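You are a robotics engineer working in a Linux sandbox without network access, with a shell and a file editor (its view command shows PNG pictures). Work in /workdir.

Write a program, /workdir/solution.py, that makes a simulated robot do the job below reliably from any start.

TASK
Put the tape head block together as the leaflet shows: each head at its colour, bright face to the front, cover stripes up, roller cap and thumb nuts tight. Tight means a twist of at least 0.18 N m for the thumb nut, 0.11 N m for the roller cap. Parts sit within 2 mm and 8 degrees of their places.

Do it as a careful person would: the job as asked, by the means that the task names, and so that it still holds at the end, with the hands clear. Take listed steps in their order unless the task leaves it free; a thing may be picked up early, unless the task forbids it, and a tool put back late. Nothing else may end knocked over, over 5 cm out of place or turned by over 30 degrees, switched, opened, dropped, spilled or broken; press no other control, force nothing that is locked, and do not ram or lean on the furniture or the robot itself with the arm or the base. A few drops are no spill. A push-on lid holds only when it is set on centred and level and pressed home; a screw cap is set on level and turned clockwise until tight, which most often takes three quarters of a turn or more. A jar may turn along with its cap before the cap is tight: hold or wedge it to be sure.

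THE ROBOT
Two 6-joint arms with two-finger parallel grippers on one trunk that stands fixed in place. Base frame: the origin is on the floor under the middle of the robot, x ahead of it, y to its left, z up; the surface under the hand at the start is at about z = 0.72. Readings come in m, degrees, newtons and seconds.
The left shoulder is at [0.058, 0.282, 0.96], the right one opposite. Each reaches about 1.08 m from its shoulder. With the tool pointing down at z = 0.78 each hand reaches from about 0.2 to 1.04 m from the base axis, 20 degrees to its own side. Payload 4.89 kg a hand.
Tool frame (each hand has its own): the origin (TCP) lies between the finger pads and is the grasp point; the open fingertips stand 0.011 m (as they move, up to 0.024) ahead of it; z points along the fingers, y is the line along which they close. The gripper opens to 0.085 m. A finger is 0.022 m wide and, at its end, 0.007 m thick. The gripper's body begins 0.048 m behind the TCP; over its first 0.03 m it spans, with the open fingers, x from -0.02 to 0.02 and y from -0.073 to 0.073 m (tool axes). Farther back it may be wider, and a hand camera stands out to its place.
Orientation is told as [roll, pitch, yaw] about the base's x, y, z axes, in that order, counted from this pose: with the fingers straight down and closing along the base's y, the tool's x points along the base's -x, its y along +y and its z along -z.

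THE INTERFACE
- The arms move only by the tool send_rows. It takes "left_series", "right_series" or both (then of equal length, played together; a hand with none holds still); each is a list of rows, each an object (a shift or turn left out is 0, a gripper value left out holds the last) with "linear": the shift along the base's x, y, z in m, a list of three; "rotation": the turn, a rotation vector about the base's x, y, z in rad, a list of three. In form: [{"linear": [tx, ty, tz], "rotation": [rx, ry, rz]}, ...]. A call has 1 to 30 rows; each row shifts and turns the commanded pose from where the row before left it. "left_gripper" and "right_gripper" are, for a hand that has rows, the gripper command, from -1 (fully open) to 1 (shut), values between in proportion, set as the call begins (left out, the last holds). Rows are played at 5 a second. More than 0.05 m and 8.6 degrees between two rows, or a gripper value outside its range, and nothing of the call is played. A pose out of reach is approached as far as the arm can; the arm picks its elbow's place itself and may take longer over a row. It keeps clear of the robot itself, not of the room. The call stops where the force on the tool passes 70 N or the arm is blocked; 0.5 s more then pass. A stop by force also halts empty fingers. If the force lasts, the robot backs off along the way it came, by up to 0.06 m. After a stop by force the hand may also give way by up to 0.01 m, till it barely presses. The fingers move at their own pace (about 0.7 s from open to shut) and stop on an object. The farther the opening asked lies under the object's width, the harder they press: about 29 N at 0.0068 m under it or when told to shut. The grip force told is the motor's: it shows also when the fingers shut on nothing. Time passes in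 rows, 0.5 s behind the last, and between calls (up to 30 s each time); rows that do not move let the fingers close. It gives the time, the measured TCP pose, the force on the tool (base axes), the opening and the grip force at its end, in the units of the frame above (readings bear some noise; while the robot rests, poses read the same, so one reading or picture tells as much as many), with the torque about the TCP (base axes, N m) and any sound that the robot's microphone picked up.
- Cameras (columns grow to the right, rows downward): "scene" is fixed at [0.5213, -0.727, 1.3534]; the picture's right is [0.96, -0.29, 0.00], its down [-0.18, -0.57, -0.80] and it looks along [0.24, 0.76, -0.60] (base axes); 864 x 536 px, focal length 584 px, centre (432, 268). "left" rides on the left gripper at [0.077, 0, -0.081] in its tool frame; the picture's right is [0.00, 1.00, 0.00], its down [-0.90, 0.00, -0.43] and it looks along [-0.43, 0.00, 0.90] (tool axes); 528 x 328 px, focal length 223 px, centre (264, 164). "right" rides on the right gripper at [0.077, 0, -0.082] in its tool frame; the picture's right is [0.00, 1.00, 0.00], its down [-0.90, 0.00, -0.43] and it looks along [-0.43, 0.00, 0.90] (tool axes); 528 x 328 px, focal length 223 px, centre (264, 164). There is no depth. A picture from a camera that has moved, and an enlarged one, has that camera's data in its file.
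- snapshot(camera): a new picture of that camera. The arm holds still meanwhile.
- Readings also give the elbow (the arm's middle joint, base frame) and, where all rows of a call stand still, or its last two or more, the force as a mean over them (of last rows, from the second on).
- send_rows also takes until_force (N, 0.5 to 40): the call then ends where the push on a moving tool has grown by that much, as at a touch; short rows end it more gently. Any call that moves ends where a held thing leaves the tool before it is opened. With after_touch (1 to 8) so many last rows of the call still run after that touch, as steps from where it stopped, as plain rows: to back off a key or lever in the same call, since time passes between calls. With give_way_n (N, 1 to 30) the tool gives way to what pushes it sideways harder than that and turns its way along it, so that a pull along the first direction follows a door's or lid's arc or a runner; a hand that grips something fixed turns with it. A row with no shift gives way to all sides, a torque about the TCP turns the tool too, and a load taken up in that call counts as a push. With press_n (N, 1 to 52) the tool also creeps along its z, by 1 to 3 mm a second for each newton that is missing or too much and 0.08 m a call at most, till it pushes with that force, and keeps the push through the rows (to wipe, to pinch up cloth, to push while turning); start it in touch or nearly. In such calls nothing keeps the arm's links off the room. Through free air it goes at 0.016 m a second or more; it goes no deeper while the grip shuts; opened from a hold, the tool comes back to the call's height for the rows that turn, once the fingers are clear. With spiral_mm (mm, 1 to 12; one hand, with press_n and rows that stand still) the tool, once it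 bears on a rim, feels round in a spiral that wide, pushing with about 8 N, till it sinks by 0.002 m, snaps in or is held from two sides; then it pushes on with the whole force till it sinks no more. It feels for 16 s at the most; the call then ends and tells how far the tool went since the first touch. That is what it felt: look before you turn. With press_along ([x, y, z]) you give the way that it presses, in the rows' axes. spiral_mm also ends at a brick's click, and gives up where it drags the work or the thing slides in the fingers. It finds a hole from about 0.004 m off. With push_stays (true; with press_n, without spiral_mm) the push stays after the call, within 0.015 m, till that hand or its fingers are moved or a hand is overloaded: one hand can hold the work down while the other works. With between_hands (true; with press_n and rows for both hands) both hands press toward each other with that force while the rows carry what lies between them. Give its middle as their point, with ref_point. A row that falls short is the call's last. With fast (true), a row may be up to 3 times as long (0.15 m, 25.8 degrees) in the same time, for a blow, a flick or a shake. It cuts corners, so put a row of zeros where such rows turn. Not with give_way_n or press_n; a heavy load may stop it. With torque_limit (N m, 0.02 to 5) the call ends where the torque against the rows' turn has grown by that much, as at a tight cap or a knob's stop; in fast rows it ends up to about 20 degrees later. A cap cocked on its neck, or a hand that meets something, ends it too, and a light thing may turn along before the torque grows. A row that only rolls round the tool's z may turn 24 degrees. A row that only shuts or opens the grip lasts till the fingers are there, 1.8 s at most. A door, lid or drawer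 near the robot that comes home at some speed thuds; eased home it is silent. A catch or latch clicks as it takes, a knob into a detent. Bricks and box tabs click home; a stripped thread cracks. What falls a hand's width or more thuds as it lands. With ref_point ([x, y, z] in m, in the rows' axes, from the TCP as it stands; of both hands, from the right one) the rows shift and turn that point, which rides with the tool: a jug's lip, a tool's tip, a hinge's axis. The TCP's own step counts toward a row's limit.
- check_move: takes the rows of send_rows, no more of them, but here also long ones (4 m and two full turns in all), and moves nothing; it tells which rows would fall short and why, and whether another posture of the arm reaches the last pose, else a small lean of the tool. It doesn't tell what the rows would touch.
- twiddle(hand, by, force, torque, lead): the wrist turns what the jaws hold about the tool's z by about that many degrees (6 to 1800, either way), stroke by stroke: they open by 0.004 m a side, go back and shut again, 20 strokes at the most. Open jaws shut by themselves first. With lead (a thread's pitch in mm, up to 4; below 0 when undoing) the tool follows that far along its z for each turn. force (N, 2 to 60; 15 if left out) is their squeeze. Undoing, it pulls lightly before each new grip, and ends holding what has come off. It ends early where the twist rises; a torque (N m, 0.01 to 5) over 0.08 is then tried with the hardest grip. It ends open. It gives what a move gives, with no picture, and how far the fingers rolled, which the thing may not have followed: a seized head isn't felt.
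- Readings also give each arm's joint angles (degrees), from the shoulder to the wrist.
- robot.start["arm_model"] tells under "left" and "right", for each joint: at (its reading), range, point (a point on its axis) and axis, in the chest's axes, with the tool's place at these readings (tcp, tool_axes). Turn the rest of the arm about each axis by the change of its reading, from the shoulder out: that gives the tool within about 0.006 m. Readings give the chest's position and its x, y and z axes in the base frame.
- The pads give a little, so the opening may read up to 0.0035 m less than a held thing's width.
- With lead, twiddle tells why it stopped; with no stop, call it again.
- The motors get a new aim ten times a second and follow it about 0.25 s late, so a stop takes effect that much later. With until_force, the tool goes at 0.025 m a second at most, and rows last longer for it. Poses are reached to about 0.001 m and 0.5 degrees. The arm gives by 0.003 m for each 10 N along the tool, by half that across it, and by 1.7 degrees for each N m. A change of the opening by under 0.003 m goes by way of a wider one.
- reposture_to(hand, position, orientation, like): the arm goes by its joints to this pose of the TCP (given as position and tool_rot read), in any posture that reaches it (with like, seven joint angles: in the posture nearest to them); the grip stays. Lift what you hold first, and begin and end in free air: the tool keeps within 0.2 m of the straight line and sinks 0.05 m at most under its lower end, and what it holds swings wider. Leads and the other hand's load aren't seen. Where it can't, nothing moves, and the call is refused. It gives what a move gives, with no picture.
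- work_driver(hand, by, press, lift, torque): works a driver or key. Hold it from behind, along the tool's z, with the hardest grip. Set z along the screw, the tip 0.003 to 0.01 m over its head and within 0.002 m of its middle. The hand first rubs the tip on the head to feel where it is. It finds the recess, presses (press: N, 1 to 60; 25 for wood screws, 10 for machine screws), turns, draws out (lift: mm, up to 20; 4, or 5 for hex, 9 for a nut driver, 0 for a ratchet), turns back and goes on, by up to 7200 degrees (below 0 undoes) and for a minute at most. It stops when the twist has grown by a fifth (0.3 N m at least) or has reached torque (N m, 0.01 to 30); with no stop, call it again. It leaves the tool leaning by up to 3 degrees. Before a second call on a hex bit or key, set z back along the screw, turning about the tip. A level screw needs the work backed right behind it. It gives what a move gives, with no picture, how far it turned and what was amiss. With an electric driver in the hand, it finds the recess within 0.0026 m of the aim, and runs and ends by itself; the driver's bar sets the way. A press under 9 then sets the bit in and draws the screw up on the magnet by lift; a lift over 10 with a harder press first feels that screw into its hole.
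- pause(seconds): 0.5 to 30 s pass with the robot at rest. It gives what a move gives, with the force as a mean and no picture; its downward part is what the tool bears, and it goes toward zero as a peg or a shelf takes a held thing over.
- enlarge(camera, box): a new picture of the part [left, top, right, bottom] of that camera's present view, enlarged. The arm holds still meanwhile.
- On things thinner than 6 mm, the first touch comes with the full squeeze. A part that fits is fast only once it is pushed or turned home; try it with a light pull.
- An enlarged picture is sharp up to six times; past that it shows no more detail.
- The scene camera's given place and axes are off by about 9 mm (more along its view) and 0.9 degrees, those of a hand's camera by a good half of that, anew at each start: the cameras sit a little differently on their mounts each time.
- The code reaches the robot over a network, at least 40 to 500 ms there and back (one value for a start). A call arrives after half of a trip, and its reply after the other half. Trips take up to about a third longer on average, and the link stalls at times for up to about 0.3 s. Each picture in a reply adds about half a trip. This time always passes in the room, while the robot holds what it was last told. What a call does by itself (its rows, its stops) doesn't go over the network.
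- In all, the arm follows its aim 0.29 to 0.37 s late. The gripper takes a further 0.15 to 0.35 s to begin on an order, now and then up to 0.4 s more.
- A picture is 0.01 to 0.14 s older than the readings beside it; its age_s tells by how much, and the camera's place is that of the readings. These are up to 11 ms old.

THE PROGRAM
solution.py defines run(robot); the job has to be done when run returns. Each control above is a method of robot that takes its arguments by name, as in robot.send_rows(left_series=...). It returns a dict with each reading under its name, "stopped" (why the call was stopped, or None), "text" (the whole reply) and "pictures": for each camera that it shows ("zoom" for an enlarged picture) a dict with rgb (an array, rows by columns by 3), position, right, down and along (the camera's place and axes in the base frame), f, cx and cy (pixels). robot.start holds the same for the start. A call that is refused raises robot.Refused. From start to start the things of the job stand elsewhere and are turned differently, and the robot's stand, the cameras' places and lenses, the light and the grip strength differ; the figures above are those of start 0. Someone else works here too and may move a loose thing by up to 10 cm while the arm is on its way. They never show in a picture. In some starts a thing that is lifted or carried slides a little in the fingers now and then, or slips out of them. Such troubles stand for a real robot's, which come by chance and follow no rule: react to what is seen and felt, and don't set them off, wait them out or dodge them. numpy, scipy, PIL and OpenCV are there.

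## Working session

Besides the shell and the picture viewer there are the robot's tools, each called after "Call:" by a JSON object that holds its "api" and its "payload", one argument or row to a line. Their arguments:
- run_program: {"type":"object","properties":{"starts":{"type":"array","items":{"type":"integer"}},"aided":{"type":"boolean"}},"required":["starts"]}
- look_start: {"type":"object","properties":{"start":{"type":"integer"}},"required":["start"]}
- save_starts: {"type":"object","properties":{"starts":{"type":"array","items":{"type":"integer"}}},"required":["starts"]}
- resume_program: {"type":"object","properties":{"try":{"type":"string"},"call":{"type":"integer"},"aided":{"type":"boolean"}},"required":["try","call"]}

Start 0 reads:
time_s: 0.0
left_position: [0.7149, 0.2741, 0.9831]
left_tool_rot: [0.0, 0.0, 0.0]
left_ft_force: [0.3, 0.6, -1.3]
left_moment: [-0.02, -0.01, -0.01]
left_opening: 0.0853
left_grip_force: 0.0
left_joint angles: [1.0, 25.6, 0.0, 82.0, 107.6, 90.0, 1.0]
left_elbow: [0.2423, 0.4082, 1.3421]
right_position: [0.5821, -0.2323, 1.0694]
right_tool_rot: [0.0, 0.0, 0.0]
right_ft_force: [-1.2, -0.1, -0.1]
right_moment: [-0.01, 0.01, -0.01]
right_opening: 0.0851
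right_grip_force: 0.0
right_joint angles: [5.8, 7.2, 0.0, 93.1, 100.3, 90.0, 5.9]
right_elbow: [0.1104, -0.4096, 1.3805]
chest position: [0.0, -0.0, 0.96]
chest axes: [[1.0, -0.0004, 0.0], [0.0004, 1.0, 0.0], [0.0, 0.0, 1.0]]
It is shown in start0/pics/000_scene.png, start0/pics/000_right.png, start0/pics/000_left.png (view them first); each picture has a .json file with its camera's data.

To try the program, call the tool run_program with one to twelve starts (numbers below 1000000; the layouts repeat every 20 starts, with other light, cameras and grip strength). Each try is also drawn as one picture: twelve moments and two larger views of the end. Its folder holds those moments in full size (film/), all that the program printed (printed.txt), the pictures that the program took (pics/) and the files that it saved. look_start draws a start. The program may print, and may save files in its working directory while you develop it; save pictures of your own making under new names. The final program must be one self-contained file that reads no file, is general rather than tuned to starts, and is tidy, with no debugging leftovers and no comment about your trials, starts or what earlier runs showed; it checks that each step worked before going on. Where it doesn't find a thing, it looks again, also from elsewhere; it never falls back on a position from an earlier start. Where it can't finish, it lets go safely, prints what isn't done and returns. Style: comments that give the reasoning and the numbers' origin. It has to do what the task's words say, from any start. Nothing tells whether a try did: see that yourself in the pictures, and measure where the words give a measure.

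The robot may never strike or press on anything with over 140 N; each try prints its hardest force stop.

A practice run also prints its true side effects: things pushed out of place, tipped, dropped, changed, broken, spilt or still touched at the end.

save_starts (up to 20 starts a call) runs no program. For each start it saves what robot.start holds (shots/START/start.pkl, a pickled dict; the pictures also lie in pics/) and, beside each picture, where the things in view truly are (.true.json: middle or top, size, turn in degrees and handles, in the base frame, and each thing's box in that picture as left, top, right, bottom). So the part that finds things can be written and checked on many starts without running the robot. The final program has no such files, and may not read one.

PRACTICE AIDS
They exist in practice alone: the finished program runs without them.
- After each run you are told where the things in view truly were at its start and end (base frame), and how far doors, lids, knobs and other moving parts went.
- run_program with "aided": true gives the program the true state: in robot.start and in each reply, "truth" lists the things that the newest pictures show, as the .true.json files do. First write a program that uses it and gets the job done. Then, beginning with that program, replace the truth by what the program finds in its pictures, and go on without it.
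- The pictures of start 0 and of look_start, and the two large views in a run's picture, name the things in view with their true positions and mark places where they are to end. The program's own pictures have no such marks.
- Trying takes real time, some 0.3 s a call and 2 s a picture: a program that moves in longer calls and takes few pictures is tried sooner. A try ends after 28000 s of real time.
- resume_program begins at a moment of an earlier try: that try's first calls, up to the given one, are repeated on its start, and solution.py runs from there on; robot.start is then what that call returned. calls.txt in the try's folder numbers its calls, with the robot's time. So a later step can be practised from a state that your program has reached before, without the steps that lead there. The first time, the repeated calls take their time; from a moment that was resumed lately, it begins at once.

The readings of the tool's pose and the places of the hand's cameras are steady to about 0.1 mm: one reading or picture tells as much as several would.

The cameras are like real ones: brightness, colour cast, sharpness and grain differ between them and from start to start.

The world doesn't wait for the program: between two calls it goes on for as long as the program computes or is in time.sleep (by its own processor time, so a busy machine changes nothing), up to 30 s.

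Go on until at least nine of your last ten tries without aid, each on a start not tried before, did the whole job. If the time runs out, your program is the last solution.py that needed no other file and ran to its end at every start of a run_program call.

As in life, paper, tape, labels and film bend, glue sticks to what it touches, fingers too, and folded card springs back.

```bash
cd /workdir; ls -laR . | head -50; cat start0/pics/*.json; nproc; free -g
```

```text
.:
total 16
drwxr-xr-x  4 agent agent 4096 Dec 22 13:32 .
drwxr-xr-x 22 root  root  4096 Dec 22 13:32 ..
drwxr-xr-x  2 agent agent 4096 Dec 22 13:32 pics
drwxr-xr-x  3 agent agent 4096 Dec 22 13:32 start0

./pics:
total 8
drwxr-xr-x 2 agent agent 4096 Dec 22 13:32 .
drwxr-xr-x 4 agent agent 4096 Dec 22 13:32 ..

./start0:
total 12
drwxr-xr-x 3 agent agent 4096 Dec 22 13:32 .
drwxr-xr-x 4 agent agent 4096 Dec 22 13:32 ..
drwxr-xr-x 2 agent agent 4096 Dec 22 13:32 pics

./start0/pics:
total 1120
drwxr-xr-x 2 agent agent   4096 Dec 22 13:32 .
drwxr-xr-x 3 agent agent   4096 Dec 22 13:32 ..
-rw-r--r-- 1 agent agent    189 Jan  1  1970 000_left.json
-rw-r--r-- 1 agent agent 242929 Jan  1  1970 000_left.png
-rw-r--r-- 1 agent agent    198 Jan  1  1970 000_right.json
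-rw-r--r-- 1 agent agent 240390 Jan  1  1970 000_right.png
-rw-r--r-- 1 agent agent    198 Jan  1  1970 000_scene.json
-rw-r--r-- 1 agent agent 637529 Jan  1  1970 000_scene.png
{"position": [0.6395, 0.2735, 1.0639], "right": [0.0, 1.0, -0.0004], "down": [0.9029, 0.0002, 0.43], "along": [0.43, -0.0003, -0.9029], "f": 222.9, "cx": 264.0, "cy": 164.0, "age_s": 0.032}{"position": [0.5054, -0.2322, 1.1515], "right": [-0.0002, 1.0, -0.0006], "down": [0.9027, 0.0004, 0.4304], "along": [0.4304, -0.0005, -0.9027], "f": 222.9, "cx": 264.0, "cy": 164.0, "age_s": 0.022}{"position": [0.5213, -0.727, 1.3534], "right": [0.9555, -0.2949, 0.0], "down": [-0.1771, -0.5737, -0.7997], "along": [0.2359, 0.7641, -0.6004], "f": 584.0, "cx": 432.0, "cy": 268.0, "age_s": 0.076}2
               total        used        free      shared  buff/cache   available
Mem:               3           0           3           0           0           3
Swap:              0           0           0
```

View /workdir/start0/pics/000_scene.png

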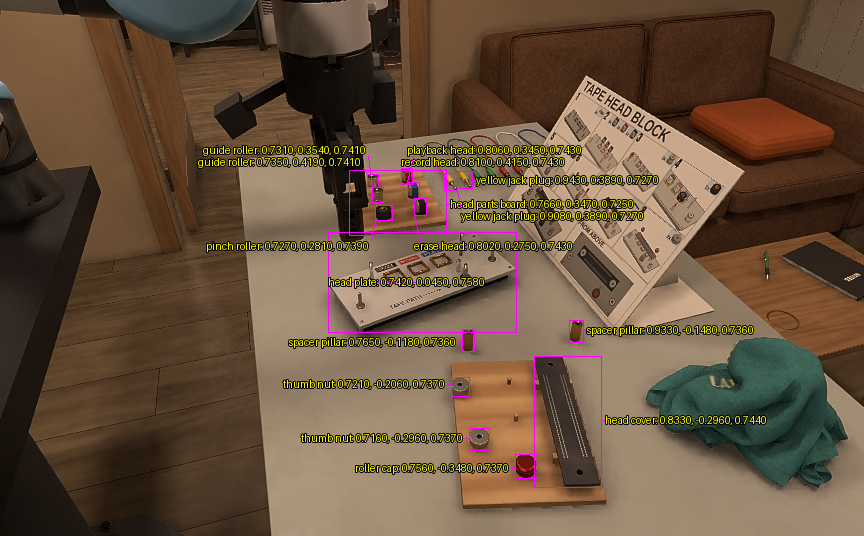

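View /workdir/start0/pics/000_right.png

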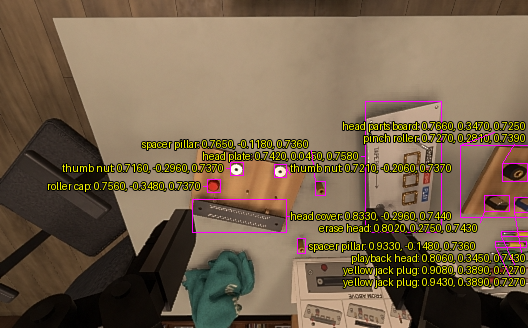

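View /workdir/start0/pics/000_left.png

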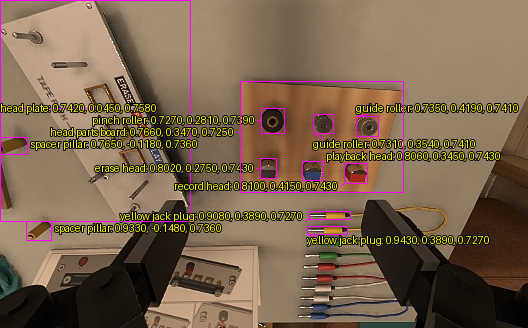

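Call:
{"api": "save_starts", "payload": {
  "starts": [0,1,2,3,4,5,6,7,8,9,10,11,12,13,14,15,16,17,18,19]
}}

```text
shots/0: start.pkl, pics/000_scene.true.json, pics/000_right.true.json, pics/000_left.true.json
shots/1: start.pkl, pics/000_scene.true.json, pics/000_right.true.json, pics/000_left.true.json
shots/2: start.pkl, pics/000_scene.true.json, pics/000_right.true.json, pics/000_left.true.json
shots/3: start.pkl, pics/000_scene.true.json, pics/000_right.true.json, pics/000_left.true.json
shots/4: start.pkl, pics/000_scene.true.json, pics/000_right.true.json, pics/000_left.true.json
shots/5: start.pkl, pics/000_scene.true.json, pics/000_right.true.json, pics/000_left.true.json
shots/6: start.pkl, pics/000_scene.true.json, pics/000_right.true.json, pics/000_left.true.json
shots/7: start.pkl, pics/000_scene.true.json, pics/000_right.true.json, pics/000_left.true.json
shots/8: start.pkl, pics/000_scene.true.json, pics/000_right.true.json, pics/000_left.true.json
shots/9: start.pkl, pics/000_scene.true.json, pics/000_right.true.json, pics/000_left.true.json
shots/10: start.pkl, pics/000_scene.true.json, pics/000_right.true.json, pics/000_left.true.json
shots/11: start.pkl, pics/000_scene.true.json, pics/000_right.true.json, pics/000_left.true.json
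shots/12: start.pkl, pics/000_scene.true.json, pics/000_right.true.json, pics/000_left.true.json
shots/13: start.pkl, pics/000_scene.true.json, pics/000_right.true.json, pics/000_left.true.json
shots/14: start.pkl, pics/000_scene.true.json, pics/000_right.true.json, pics/000_left.true.json
shots/15: start.pkl, pics/000_scene.true.json, pics/000_right.true.json, pics/000_left.true.json
shots/16: start.pkl, pics/000_scene.true.json, pics/000_right.true.json, pics/000_left.true.json
shots/17: start.pkl, pics/000_scene.true.json, pics/000_right.true.json, pics/000_left.true.json
shots/18: start.pkl, pics/000_scene.true.json, pics/000_right.true.json, pics/000_left.true.json
shots/19: start.pkl, pics/000_scene.true.json, pics/000_right.true.json, pics/000_left.true.json
```

```bash
cd /workdir; ls -R shots/0; cat shots/0/pics/*scene.true.json; python3 -c "
import pickle
d=pickle.load(open('shots/0/start.pkl','rb'))
for k,v in d.items():
    if k!='pictures': print(k,v)
print(d['pictures']['scene'].keys())
"; python3 -c "import cv2,scipy,numpy,sys;print(cv2.__version__,scipy.__version__,numpy.__version__,sys.version)"; pip list 2>/dev/null
```

```text
shots/0:
pics
start.pkl

shots/0/pics:
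000_left.json
000_left.png
000_left.true.json
000_right.json
000_right.png
000_right.true.json
000_scene.json
000_scene.png
000_scene.true.json
{"time_s": 0.0, "things": [{"name": "head plate", "centre": [0.742, 0.045, 0.758], "size": [0.3, 0.13, 0.076], "yaw": 13.0, "tilt": 0, "foot_top_z": [0.72, 0.796], "box": [328, 232, 516, 332]}, {"name": "erase head", "centre": [0.802, 0.275, 0.743], "size": [0.024, 0.022, 0.027], "yaw": -93.0, "tilt": 0, "foot_top_z": [0.73, 0.757], "box": [414, 198, 426, 215]}, {"name": "record head", "centre": [0.81, 0.415, 0.743], "size": [0.024, 0.022, 0.027], "yaw": -93.0, "tilt": 0, "foot_top_z": [0.73, 0.757], "box": [401, 168, 412, 184]}, {"name": "playback head", "centre": [0.806, 0.345, 0.743], "size": [0.024, 0.022, 0.027], "yaw": -93.0, "tilt": 0, "foot_top_z": [0.73, 0.757], "box": [407, 182, 419, 199]}, {"name": "guide roller", "centre": [0.735, 0.419, 0.741], "size": [0.021, 0.021, 0.022], "yaw": -93.0, "tilt": 0, "foot_top_z": [0.73, 0.752], "box": [367, 174, 378, 187]}, {"name": "spacer pillar", "centre": [0.765, -0.118, 0.736], "size": [0.016, 0.016, 0.032], "yaw": 37.0, "tilt": 0, "foot_top_z": [0.72, 0.752], "box": [462, 329, 474, 351]}, {"name": "guide roller", "centre": [0.731, 0.354, 0.741], "size": [0.021, 0.021, 0.022], "yaw": -93.0, "tilt": 0, "foot_top_z": [0.73, 0.752], "box": [372, 187, 383, 202]}, {"name": "spacer pillar", "centre": [0.933, -0.148, 0.736], "size": [0.016, 0.016, 0.032], "yaw": -91.0, "tilt": 0, "foot_top_z": [0.72, 0.752], "box": [569, 320, 583, 342]}, {"name": "pinch roller", "centre": [0.727, 0.281, 0.739], "size": [0.032, 0.032, 0.018], "yaw": -93.0, "tilt": 0, "foot_top_z": [0.73, 0.748], "box": [375, 205, 392, 220]}, {"name": "head cover", "centre": [0.833, -0.296, 0.744], "size": [0.208, 0.042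, 0.005], "yaw": -105.0, "tilt": 0, "foot_top_z": [0.742, 0.747], "box": [534, 356, 601, 487]}, {"name": "thumb nut", "centre": [0.721, -0.206, 0.737], "size": [0.026, 0.026, 0.014], "yaw": 135.0, "tilt": 0, "foot_top_z": [0.73, 0.744], "box": [451, 377, 469, 396]}, {"name": "thumb nut", "centre": [0.716, -0.296, 0.737], "size": [0.026, 0.026, 0.014], "yaw": -105.0, "tilt": 0, "foot_top_z": [0.73, 0.744], "box": [469, 428, 489, 450]}, {"name": "roller cap", "centre": [0.756, -0.348, 0.737], "size": [0.026, 0.026, 0.014], "yaw": -105.0, "tilt": 0, "foot_top_z": [0.73, 0.744], "box": [515, 454, 537, 478]}, {"name": "head parts board", "centre": [0.766, 0.347, 0.725], "size": [0.23, 0.17, 0.01], "yaw": -93.0, "tilt": 0, "foot_top_z": [0.72, 0.73], "box": [349, 170, 446, 235]}, {"name": "yellow jack plug", "centre": [0.908, 0.389, 0.727], "size": [0.014, 0.014, 0.075], "yaw": 180.0, "tilt": 90, "foot_top_z": [0.72, 0.734], "box": [444, 173, 457, 190]}, {"name": "yellow jack plug", "centre": [0.943, 0.389, 0.727], "size": [0.014, 0.014, 0.075], "yaw": 180.0, "tilt": 90, "foot_top_z": [0.72, 0.734], "box": [459, 171, 472, 188]}]}stopped None
text time_s: 0.0
left_position: [0.7149, 0.2741, 0.9831]
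left_tool_rot: [0.0, 0.0, 0.0]
left_ft_force: [0.3, 0.6, -1.3]
left_moment: [-0.02, -0.01, -0.01]
left_opening: 0.0853
left_grip_force: 0.0
left_joint angles: [1.0, 25.6, 0.0, 82.0, 107.6, 90.0, 1.0]
left_elbow: [0.2423, 0.4082, 1.3421]
right_position: [0.5821, -0.2323, 1.0694]
right_tool_rot: [0.0, 0.0, 0.0]
right_ft_force: [-1.2, -0.1, -0.1]
right_moment: [-0.01, 0.01, -0.01]
right_opening: 0.0851
right_grip_force: 0.0
right_joint angles: [5.8, 7.2, 0.0, 93.1, 100.3, 90.0, 5.9]
right_elbow: [0.1104, -0.4096, 1.3805]
chest position: [0.0, -0.0, 0.96]
chest axes: [[1.0, -0.0004, 0.0], [0.0004, 1.0, 0.0], [0.0, 0.0, 1.0]]
time_s 0.0
left_position [0.7149, 0.2741, 0.9831]
left_tool_rot [0.0, 0.0, 0.0]
left_ft_force [0.3, 0.6, -1.3]
left_moment [-0.02, -0.01, -0.01]
left_opening 0.0853
left_grip_force 0.0
left_joint angles [1.0, 25.6, 0.0, 82.0, 107.6, 90.0, 1.0]
left_elbow [0.2423, 0.4082, 1.3421]
right_position [0.5821, -0.2323, 1.0694]
right_tool_rot [0.0, 0.0, 0.0]
right_ft_force [-1.2, -0.1, -0.1]
right_moment [-0.01, 0.01, -0.01]
right_opening 0.0851
right_grip_force 0.0
right_joint angles [5.8, 7.2, 0.0, 93.1, 100.3, 90.0, 5.9]
right_elbow [0.1104, -0.4096, 1.3805]
chest position [0.0, -0.0, 0.96]
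chest axes [[1.0, -0.0004, 0.0], [0.0004, 1.0, 0.0], [0.0, 0.0, 1.0]]
arm_model {'left': {'at': [1.0, 25.58, 0.0, 81.99, 107.57, 90.0, 0.98], 'range': [[-170.0, 170.0], [-95.0, 112.0], [0.0, 0.0], [2.0, 164.0], [-66.0, 273.0], [-170.0, 170.0], [-175.0, 175.0]], 'point': [[0.06, 0.42, 0.0], [0.0576, 0.282, 0.0], [0.0576, 0.282, 0.0], [0.2434, 0.4098, 0.3833], [0.617, 0.4032, 0.265], [0.6148, 0.2763, 0.265], [0.7148, 0.2745, 0.165]], 'axis': [[0.0, 0.0, -1.0], [0.0175, 0.9998, 0.0], [0.0, 0.0, 0.0], [0.0175, 0.9998, 0.0], [-0.0175, -0.9998, 0.0], [0.9998, -0.0175, 0.0], [0.0, 0.0, 1.0]], 'slides': [False, False, False, False, False, False, False], 'tcp': [0.7148, 0.2745, 0.023], 'tool_axes': [[-1.0, 0.0004, 0.0], [0.0004, 1.0, 0.0], [0.0, 0.0, -1.0]]}, 'right': {'at': [5.83, 7.16, 0.0, 93.13, 100.29, 90.0, 5.86], 'range': [[-170.0, 170.0], [-95.0, 112.0], [0.0, 0.0], [2.0, 164.0], [-66.0, 273.0], [-170.0, 170.0], [-175.0, 175.0]], 'point': [[0.06, -0.42, 0.0], [0.046, -0.2827, 0.0], [0.046, -0.2827, 0.0], [0.112, -0.4077, 0.4217], [0.4957, -0.3685, 0.3516], [0.4828, -0.2421, 0.3516], [0.5823, -0.232, 0.2516]], 'axis': [[0.0, 0.0, 1.0], [-0.1016, 0.9948, 0.0], [0.0, 0.0, 0.0], [-0.1016, 0.9948, 0.0], [0.1016, -0.9948, 0.0], [-0.9948, -0.1016, 0.0], [0.0, 0.0, -1.0]], 'slides': [False, False, False, False, False, False, False], 'tcp': [0.5823, -0.232, 0.1096], 'tool_axes': [[-1.0, 0.0004, 0.0], [0.0004, 1.0, 0.0], [0.0, 0.0, -1.0]]}}
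dict_keys(['position', 'right', 'down', 'along', 'f', 'cx', 'cy', 'age_s', 'rgb'])
4.12.0 1.16.1 2.3.5 3.13.15 (main, Aug  5 2026, 12:25:43) [GCC 15.3.0]
```

```bash
cd /workdir; mkdir -p dev; cat > dev/mont.py <<'E'
import sys,cv2,numpy as np
def mont(files,out,cols,scale=1.0):
    ims=[cv2.imread(f) if isinstance(f,str) else f for f in files]
    ims=[cv2.resize(i,None,fx=scale,fy=scale,interpolation=cv2.INTER_AREA if scale<1 else cv2.INTER_CUBIC) for i in ims]
    h=max(i.shape[0] for i in ims);w=max(i.shape[1] for i in ims)
    rows=(len(ims)+cols-1)//cols
    M=np.zeros((rows*h,cols*w,3),np.uint8)
    for k,i in enumerate(ims):
        M[k//cols*h:k//cols*h+i.shape[0],k%cols*w:k%cols*w+i.shape[1]]=i
    cv2.imwrite(out,M)
if __name__=='__main__':
    mont(sys.argv[4:],sys.argv[1],int(sys.argv[2]),float(sys.argv[3]))
E
python3 dev/mont.py /tmp/a.png 3 0.75 shots/{1,2,3,4,5,6,7,8,9}/pics/000_scene.png
python3 dev/mont.py /tmp/b.png 3 0.75 shots/{10,11,12,13,14,15,16,17,18,19}/pics/000_scene.png
python3 - <<'E'
import json
for s in range(20):
    seen={}
    for c in ['scene','left','right']:
        for t in json.load(open(f'shots/{s}/pics/000_{c}.true.json'))['things']:
            seen[(t['name'],tuple(t['centre']))]=t
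    print(s, '; '.join(f"{''.join(w[:3] for w in t['name'].split())} {t['centre'][0]*1000:.0f},{t['centre'][1]*1000:.0f},{t['centre'][2]*1000:.0f} y{t['yaw']:.0f}"+(f" T{t['tilt']}" if t['tilt'] else '') for t in seen.values() if 'jack' not in t['name']))
E
```

```text
0 heapla 742,45,758 y13; erahea 802,275,743 y-93; rechea 810,415,743 y-93; plahea 806,345,743 y-93; guirol 735,419,741 y-93; spapil 765,-118,736 y37; guirol 731,354,741 y-93; spapil 933,-148,736 y-91; pinrol 727,281,739 y-93; heacov 833,-296,744 y-105; thunut 721,-206,737 y135; thunut 716,-296,737 y-105; rolcap 756,-348,737 y-105; heaparboa 766,347,725 y-93
1 heapla 715,4,758 y-92; erahea 714,210,743 y-4; rechea 716,349,743 y-64; plahea 722,298,743 y-95; guirol 653,374,741 y-95; spapil 580,-119,736 y-72; guirol 648,309,741 y-95; spapil 790,-301,736 y140; pinrol 639,223,739 y31; heacov 723,-333,744 y-90; thunut 593,-309,737 y-26; thunut 609,-363,737 y-90; rolcap 662,-383,737 y28; heaparboa 667,-333,731 y-90; heaparboa 682,301,725 y-95
2 heapla 689,131,758 y-90; erahea 804,395,743 y100; rechea 820,523,743 y-91; plahea 820,453,743 y-91; guirol 745,524,741 y-91; spapil 780,-313,736 y-116; guirol 745,459,741 y-91; spapil 916,-56,736 y-55; pinrol 744,386,739 y-91; heacov 828,-165,744 y-92; thunut 696,-128,737 y-128; thunut 697,-208,737 y74; rolcap 764,-233,737 y-92; heaparboa 772,-163,731 y-92
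3 heapla 754,109,758 y15; erahea 828,270,743 y-90; rechea 828,410,743 y-90; plahea 828,340,743 y-90; guirol 753,410,741 y-90; spapil 875,-70,736 y-84; guirol 753,345,741 y-90; spapil 897,-356,736 y135; pinrol 753,272,739 y-90; heacov 844,-260,744 y-90; thunut 741,-220,737 y-139; thunut 730,-290,737 y-90; rolcap 792,-320,737 y65; heaparboa 788,340,725 y-90; heaparboa 788,-260,731 y-90
4 heapla 769,84,758 y140; erahea 866,339,743 y-89; rechea 864,479,743 y-89; plahea 865,409,743 y-89; guirol 799,465,741 y-123; spapil 945,-196,736 y-133; guirol 790,413,741 y-89; spapil 724,-316,736 y65; pinrol 791,340,739 y-89; heacov 894,-210,744 y-90; thunut 786,-184,737 y-47; thunut 780,-240,737 y-90; rolcap 833,-280,737 y-90; heaparboa 838,-210,731 y-90; heaparboa 825,409,725 y-89
5 heapla 766,-113,758 y11; erahea 910,163,743 y-96; rechea 910,306,743 y85; plahea 909,246,743 y176; guirol 864,323,741 y-161; spapil 1008,-413,736 y-147; guirol 843,246,741 y-96; spapil 841,-504,728 y-3 T90; pinrol 836,173,739 y-96; heacov 924,-363,744 y-90; thunut 811,-303,737 y150; thunut 814,-409,737 y-94; rolcap 863,-433,737 y-90; heaparboa 868,-363,731 y-90
6 heapla 727,41,758 y173; erahea 754,203,743 y-54; rechea 755,339,743 y-118; plahea 771,287,743 y-94; guirol 700,362,741 y-94; spapil 629,-100,736 y61; guirol 696,297,741 y-94; spapil 645,-431,736 y-60; pinrol 691,224,739 y-94; heacov 794,-310,744 y-90; thunut 661,-265,737 y74; thunut 680,-340,737 y-90; rolcap 733,-380,737 y-90; heaparboa 738,-310,731 y-90; heaparboa 731,290,725 y-94
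7 heapla 721,76,758 y-177; erahea 785,235,743 y-86; rechea 775,374,743 y-86; plahea 768,306,743 y142; guirol 700,369,741 y-86; spapil 602,-63,736 y60; guirol 705,304,741 y-86; spapil 702,-240,746 y-99; pinrol 710,231,739 y-86; heacov 771,-326,744 y-91; thunut 658,-284,737 y-91; thunut 656,-354,737 y-91; rolcap 693,-393,737 y-94; heaparboa 740,302,725 y-86
8 heapla 758,-40,758 y-139; erahea 926,172,743 y-163; rechea 897,324,743 y-136; plahea 920,258,743 y-85; guirol 840,322,741 y-85; spapil 990,-38,736 y-143; guirol 845,257,741 y-85; spapil 810,-473,736 y-60; pinrol 851,185,739 y-85; heacov 929,-357,744 y-94; thunut 819,-308,737 y-94; thunut 813,-378,737 y-94; rolcap 861,-412,737 y-99; heaparboa 880,255,725 y-85; heaparboa 873,-353,731 y-94
9 heapla 777,87,758 y-156; erahea 798,312,743 y-103; rechea 830,449,743 y-103; plahea 814,381,743 y-103; guirol 757,466,741 y-103; spapil 671,-111,736 y32; guirol 746,417,741 y65; spapil 803,-378,736 y95; pinrol 712,351,739 y134; heacov 844,-210,744 y-90; thunut 730,-170,737 y-90; thunut 730,-240,737 y-90; rolcap 775,-279,737 y77; heaparboa 775,390,725 y-103
10 heapla 752,78,758 y-20; erahea 809,288,743 y-97; rechea 827,427,743 y-97; plahea 818,358,743 y-97; guirol 747,417,741 y-70; spapil 944,-32,736 y73; guirol 744,372,741 y-97; spapil 639,-195,736 y-164; pinrol 733,283,739 y-128; heacov 835,-256,744 y-101; thunut 731,-194,737 y-101; thunut 717,-263,737 y-101; rolcap 761,-312,737 y-101; heaparboa 780,-245,731 y-101; heaparboa 778,363,725 y-97
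11 heapla 759,-126,758 y-178; erahea 817,196,743 y-92; rechea 823,336,743 y-92; plahea 827,254,743 y50; guirol 748,339,741 y-92; spapil 658,-322,736 y-29; guirol 745,274,741 y-92; spapil 702,-255,746 y124; pinrol 748,186,739 y-147; heacov 834,-368,744 y-93; thunut 724,-340,737 y169; thunut 718,-392,737 y-93; rolcap 769,-434,737 y-93; heaparboa 778,-365,731 y-93; heaparboa 780,268,725 y-92
12 heapla 732,67,758 y-166; erahea 834,262,743 y-88; rechea 830,402,743 y-88; plahea 832,332,743 y-88; guirol 755,400,741 y-88; spapil 933,-255,736 y111; guirol 756,335,741 y-88; spapil 652,-340,736 y171; pinrol 758,262,739 y-88; heacov 827,-266,744 y-90; thunut 713,-226,737 y-90; thunut 713,-296,737 y-90; rolcap 767,-336,737 y-90; heaparboa 771,-266,731 y-90; heaparboa 792,331,725 y-88Traceback (most recent call last):
  File "<stdin>", line 7, in <module>
  File "<stdin>", line 7, in <genexpr>
KeyError: 'yaw'
```

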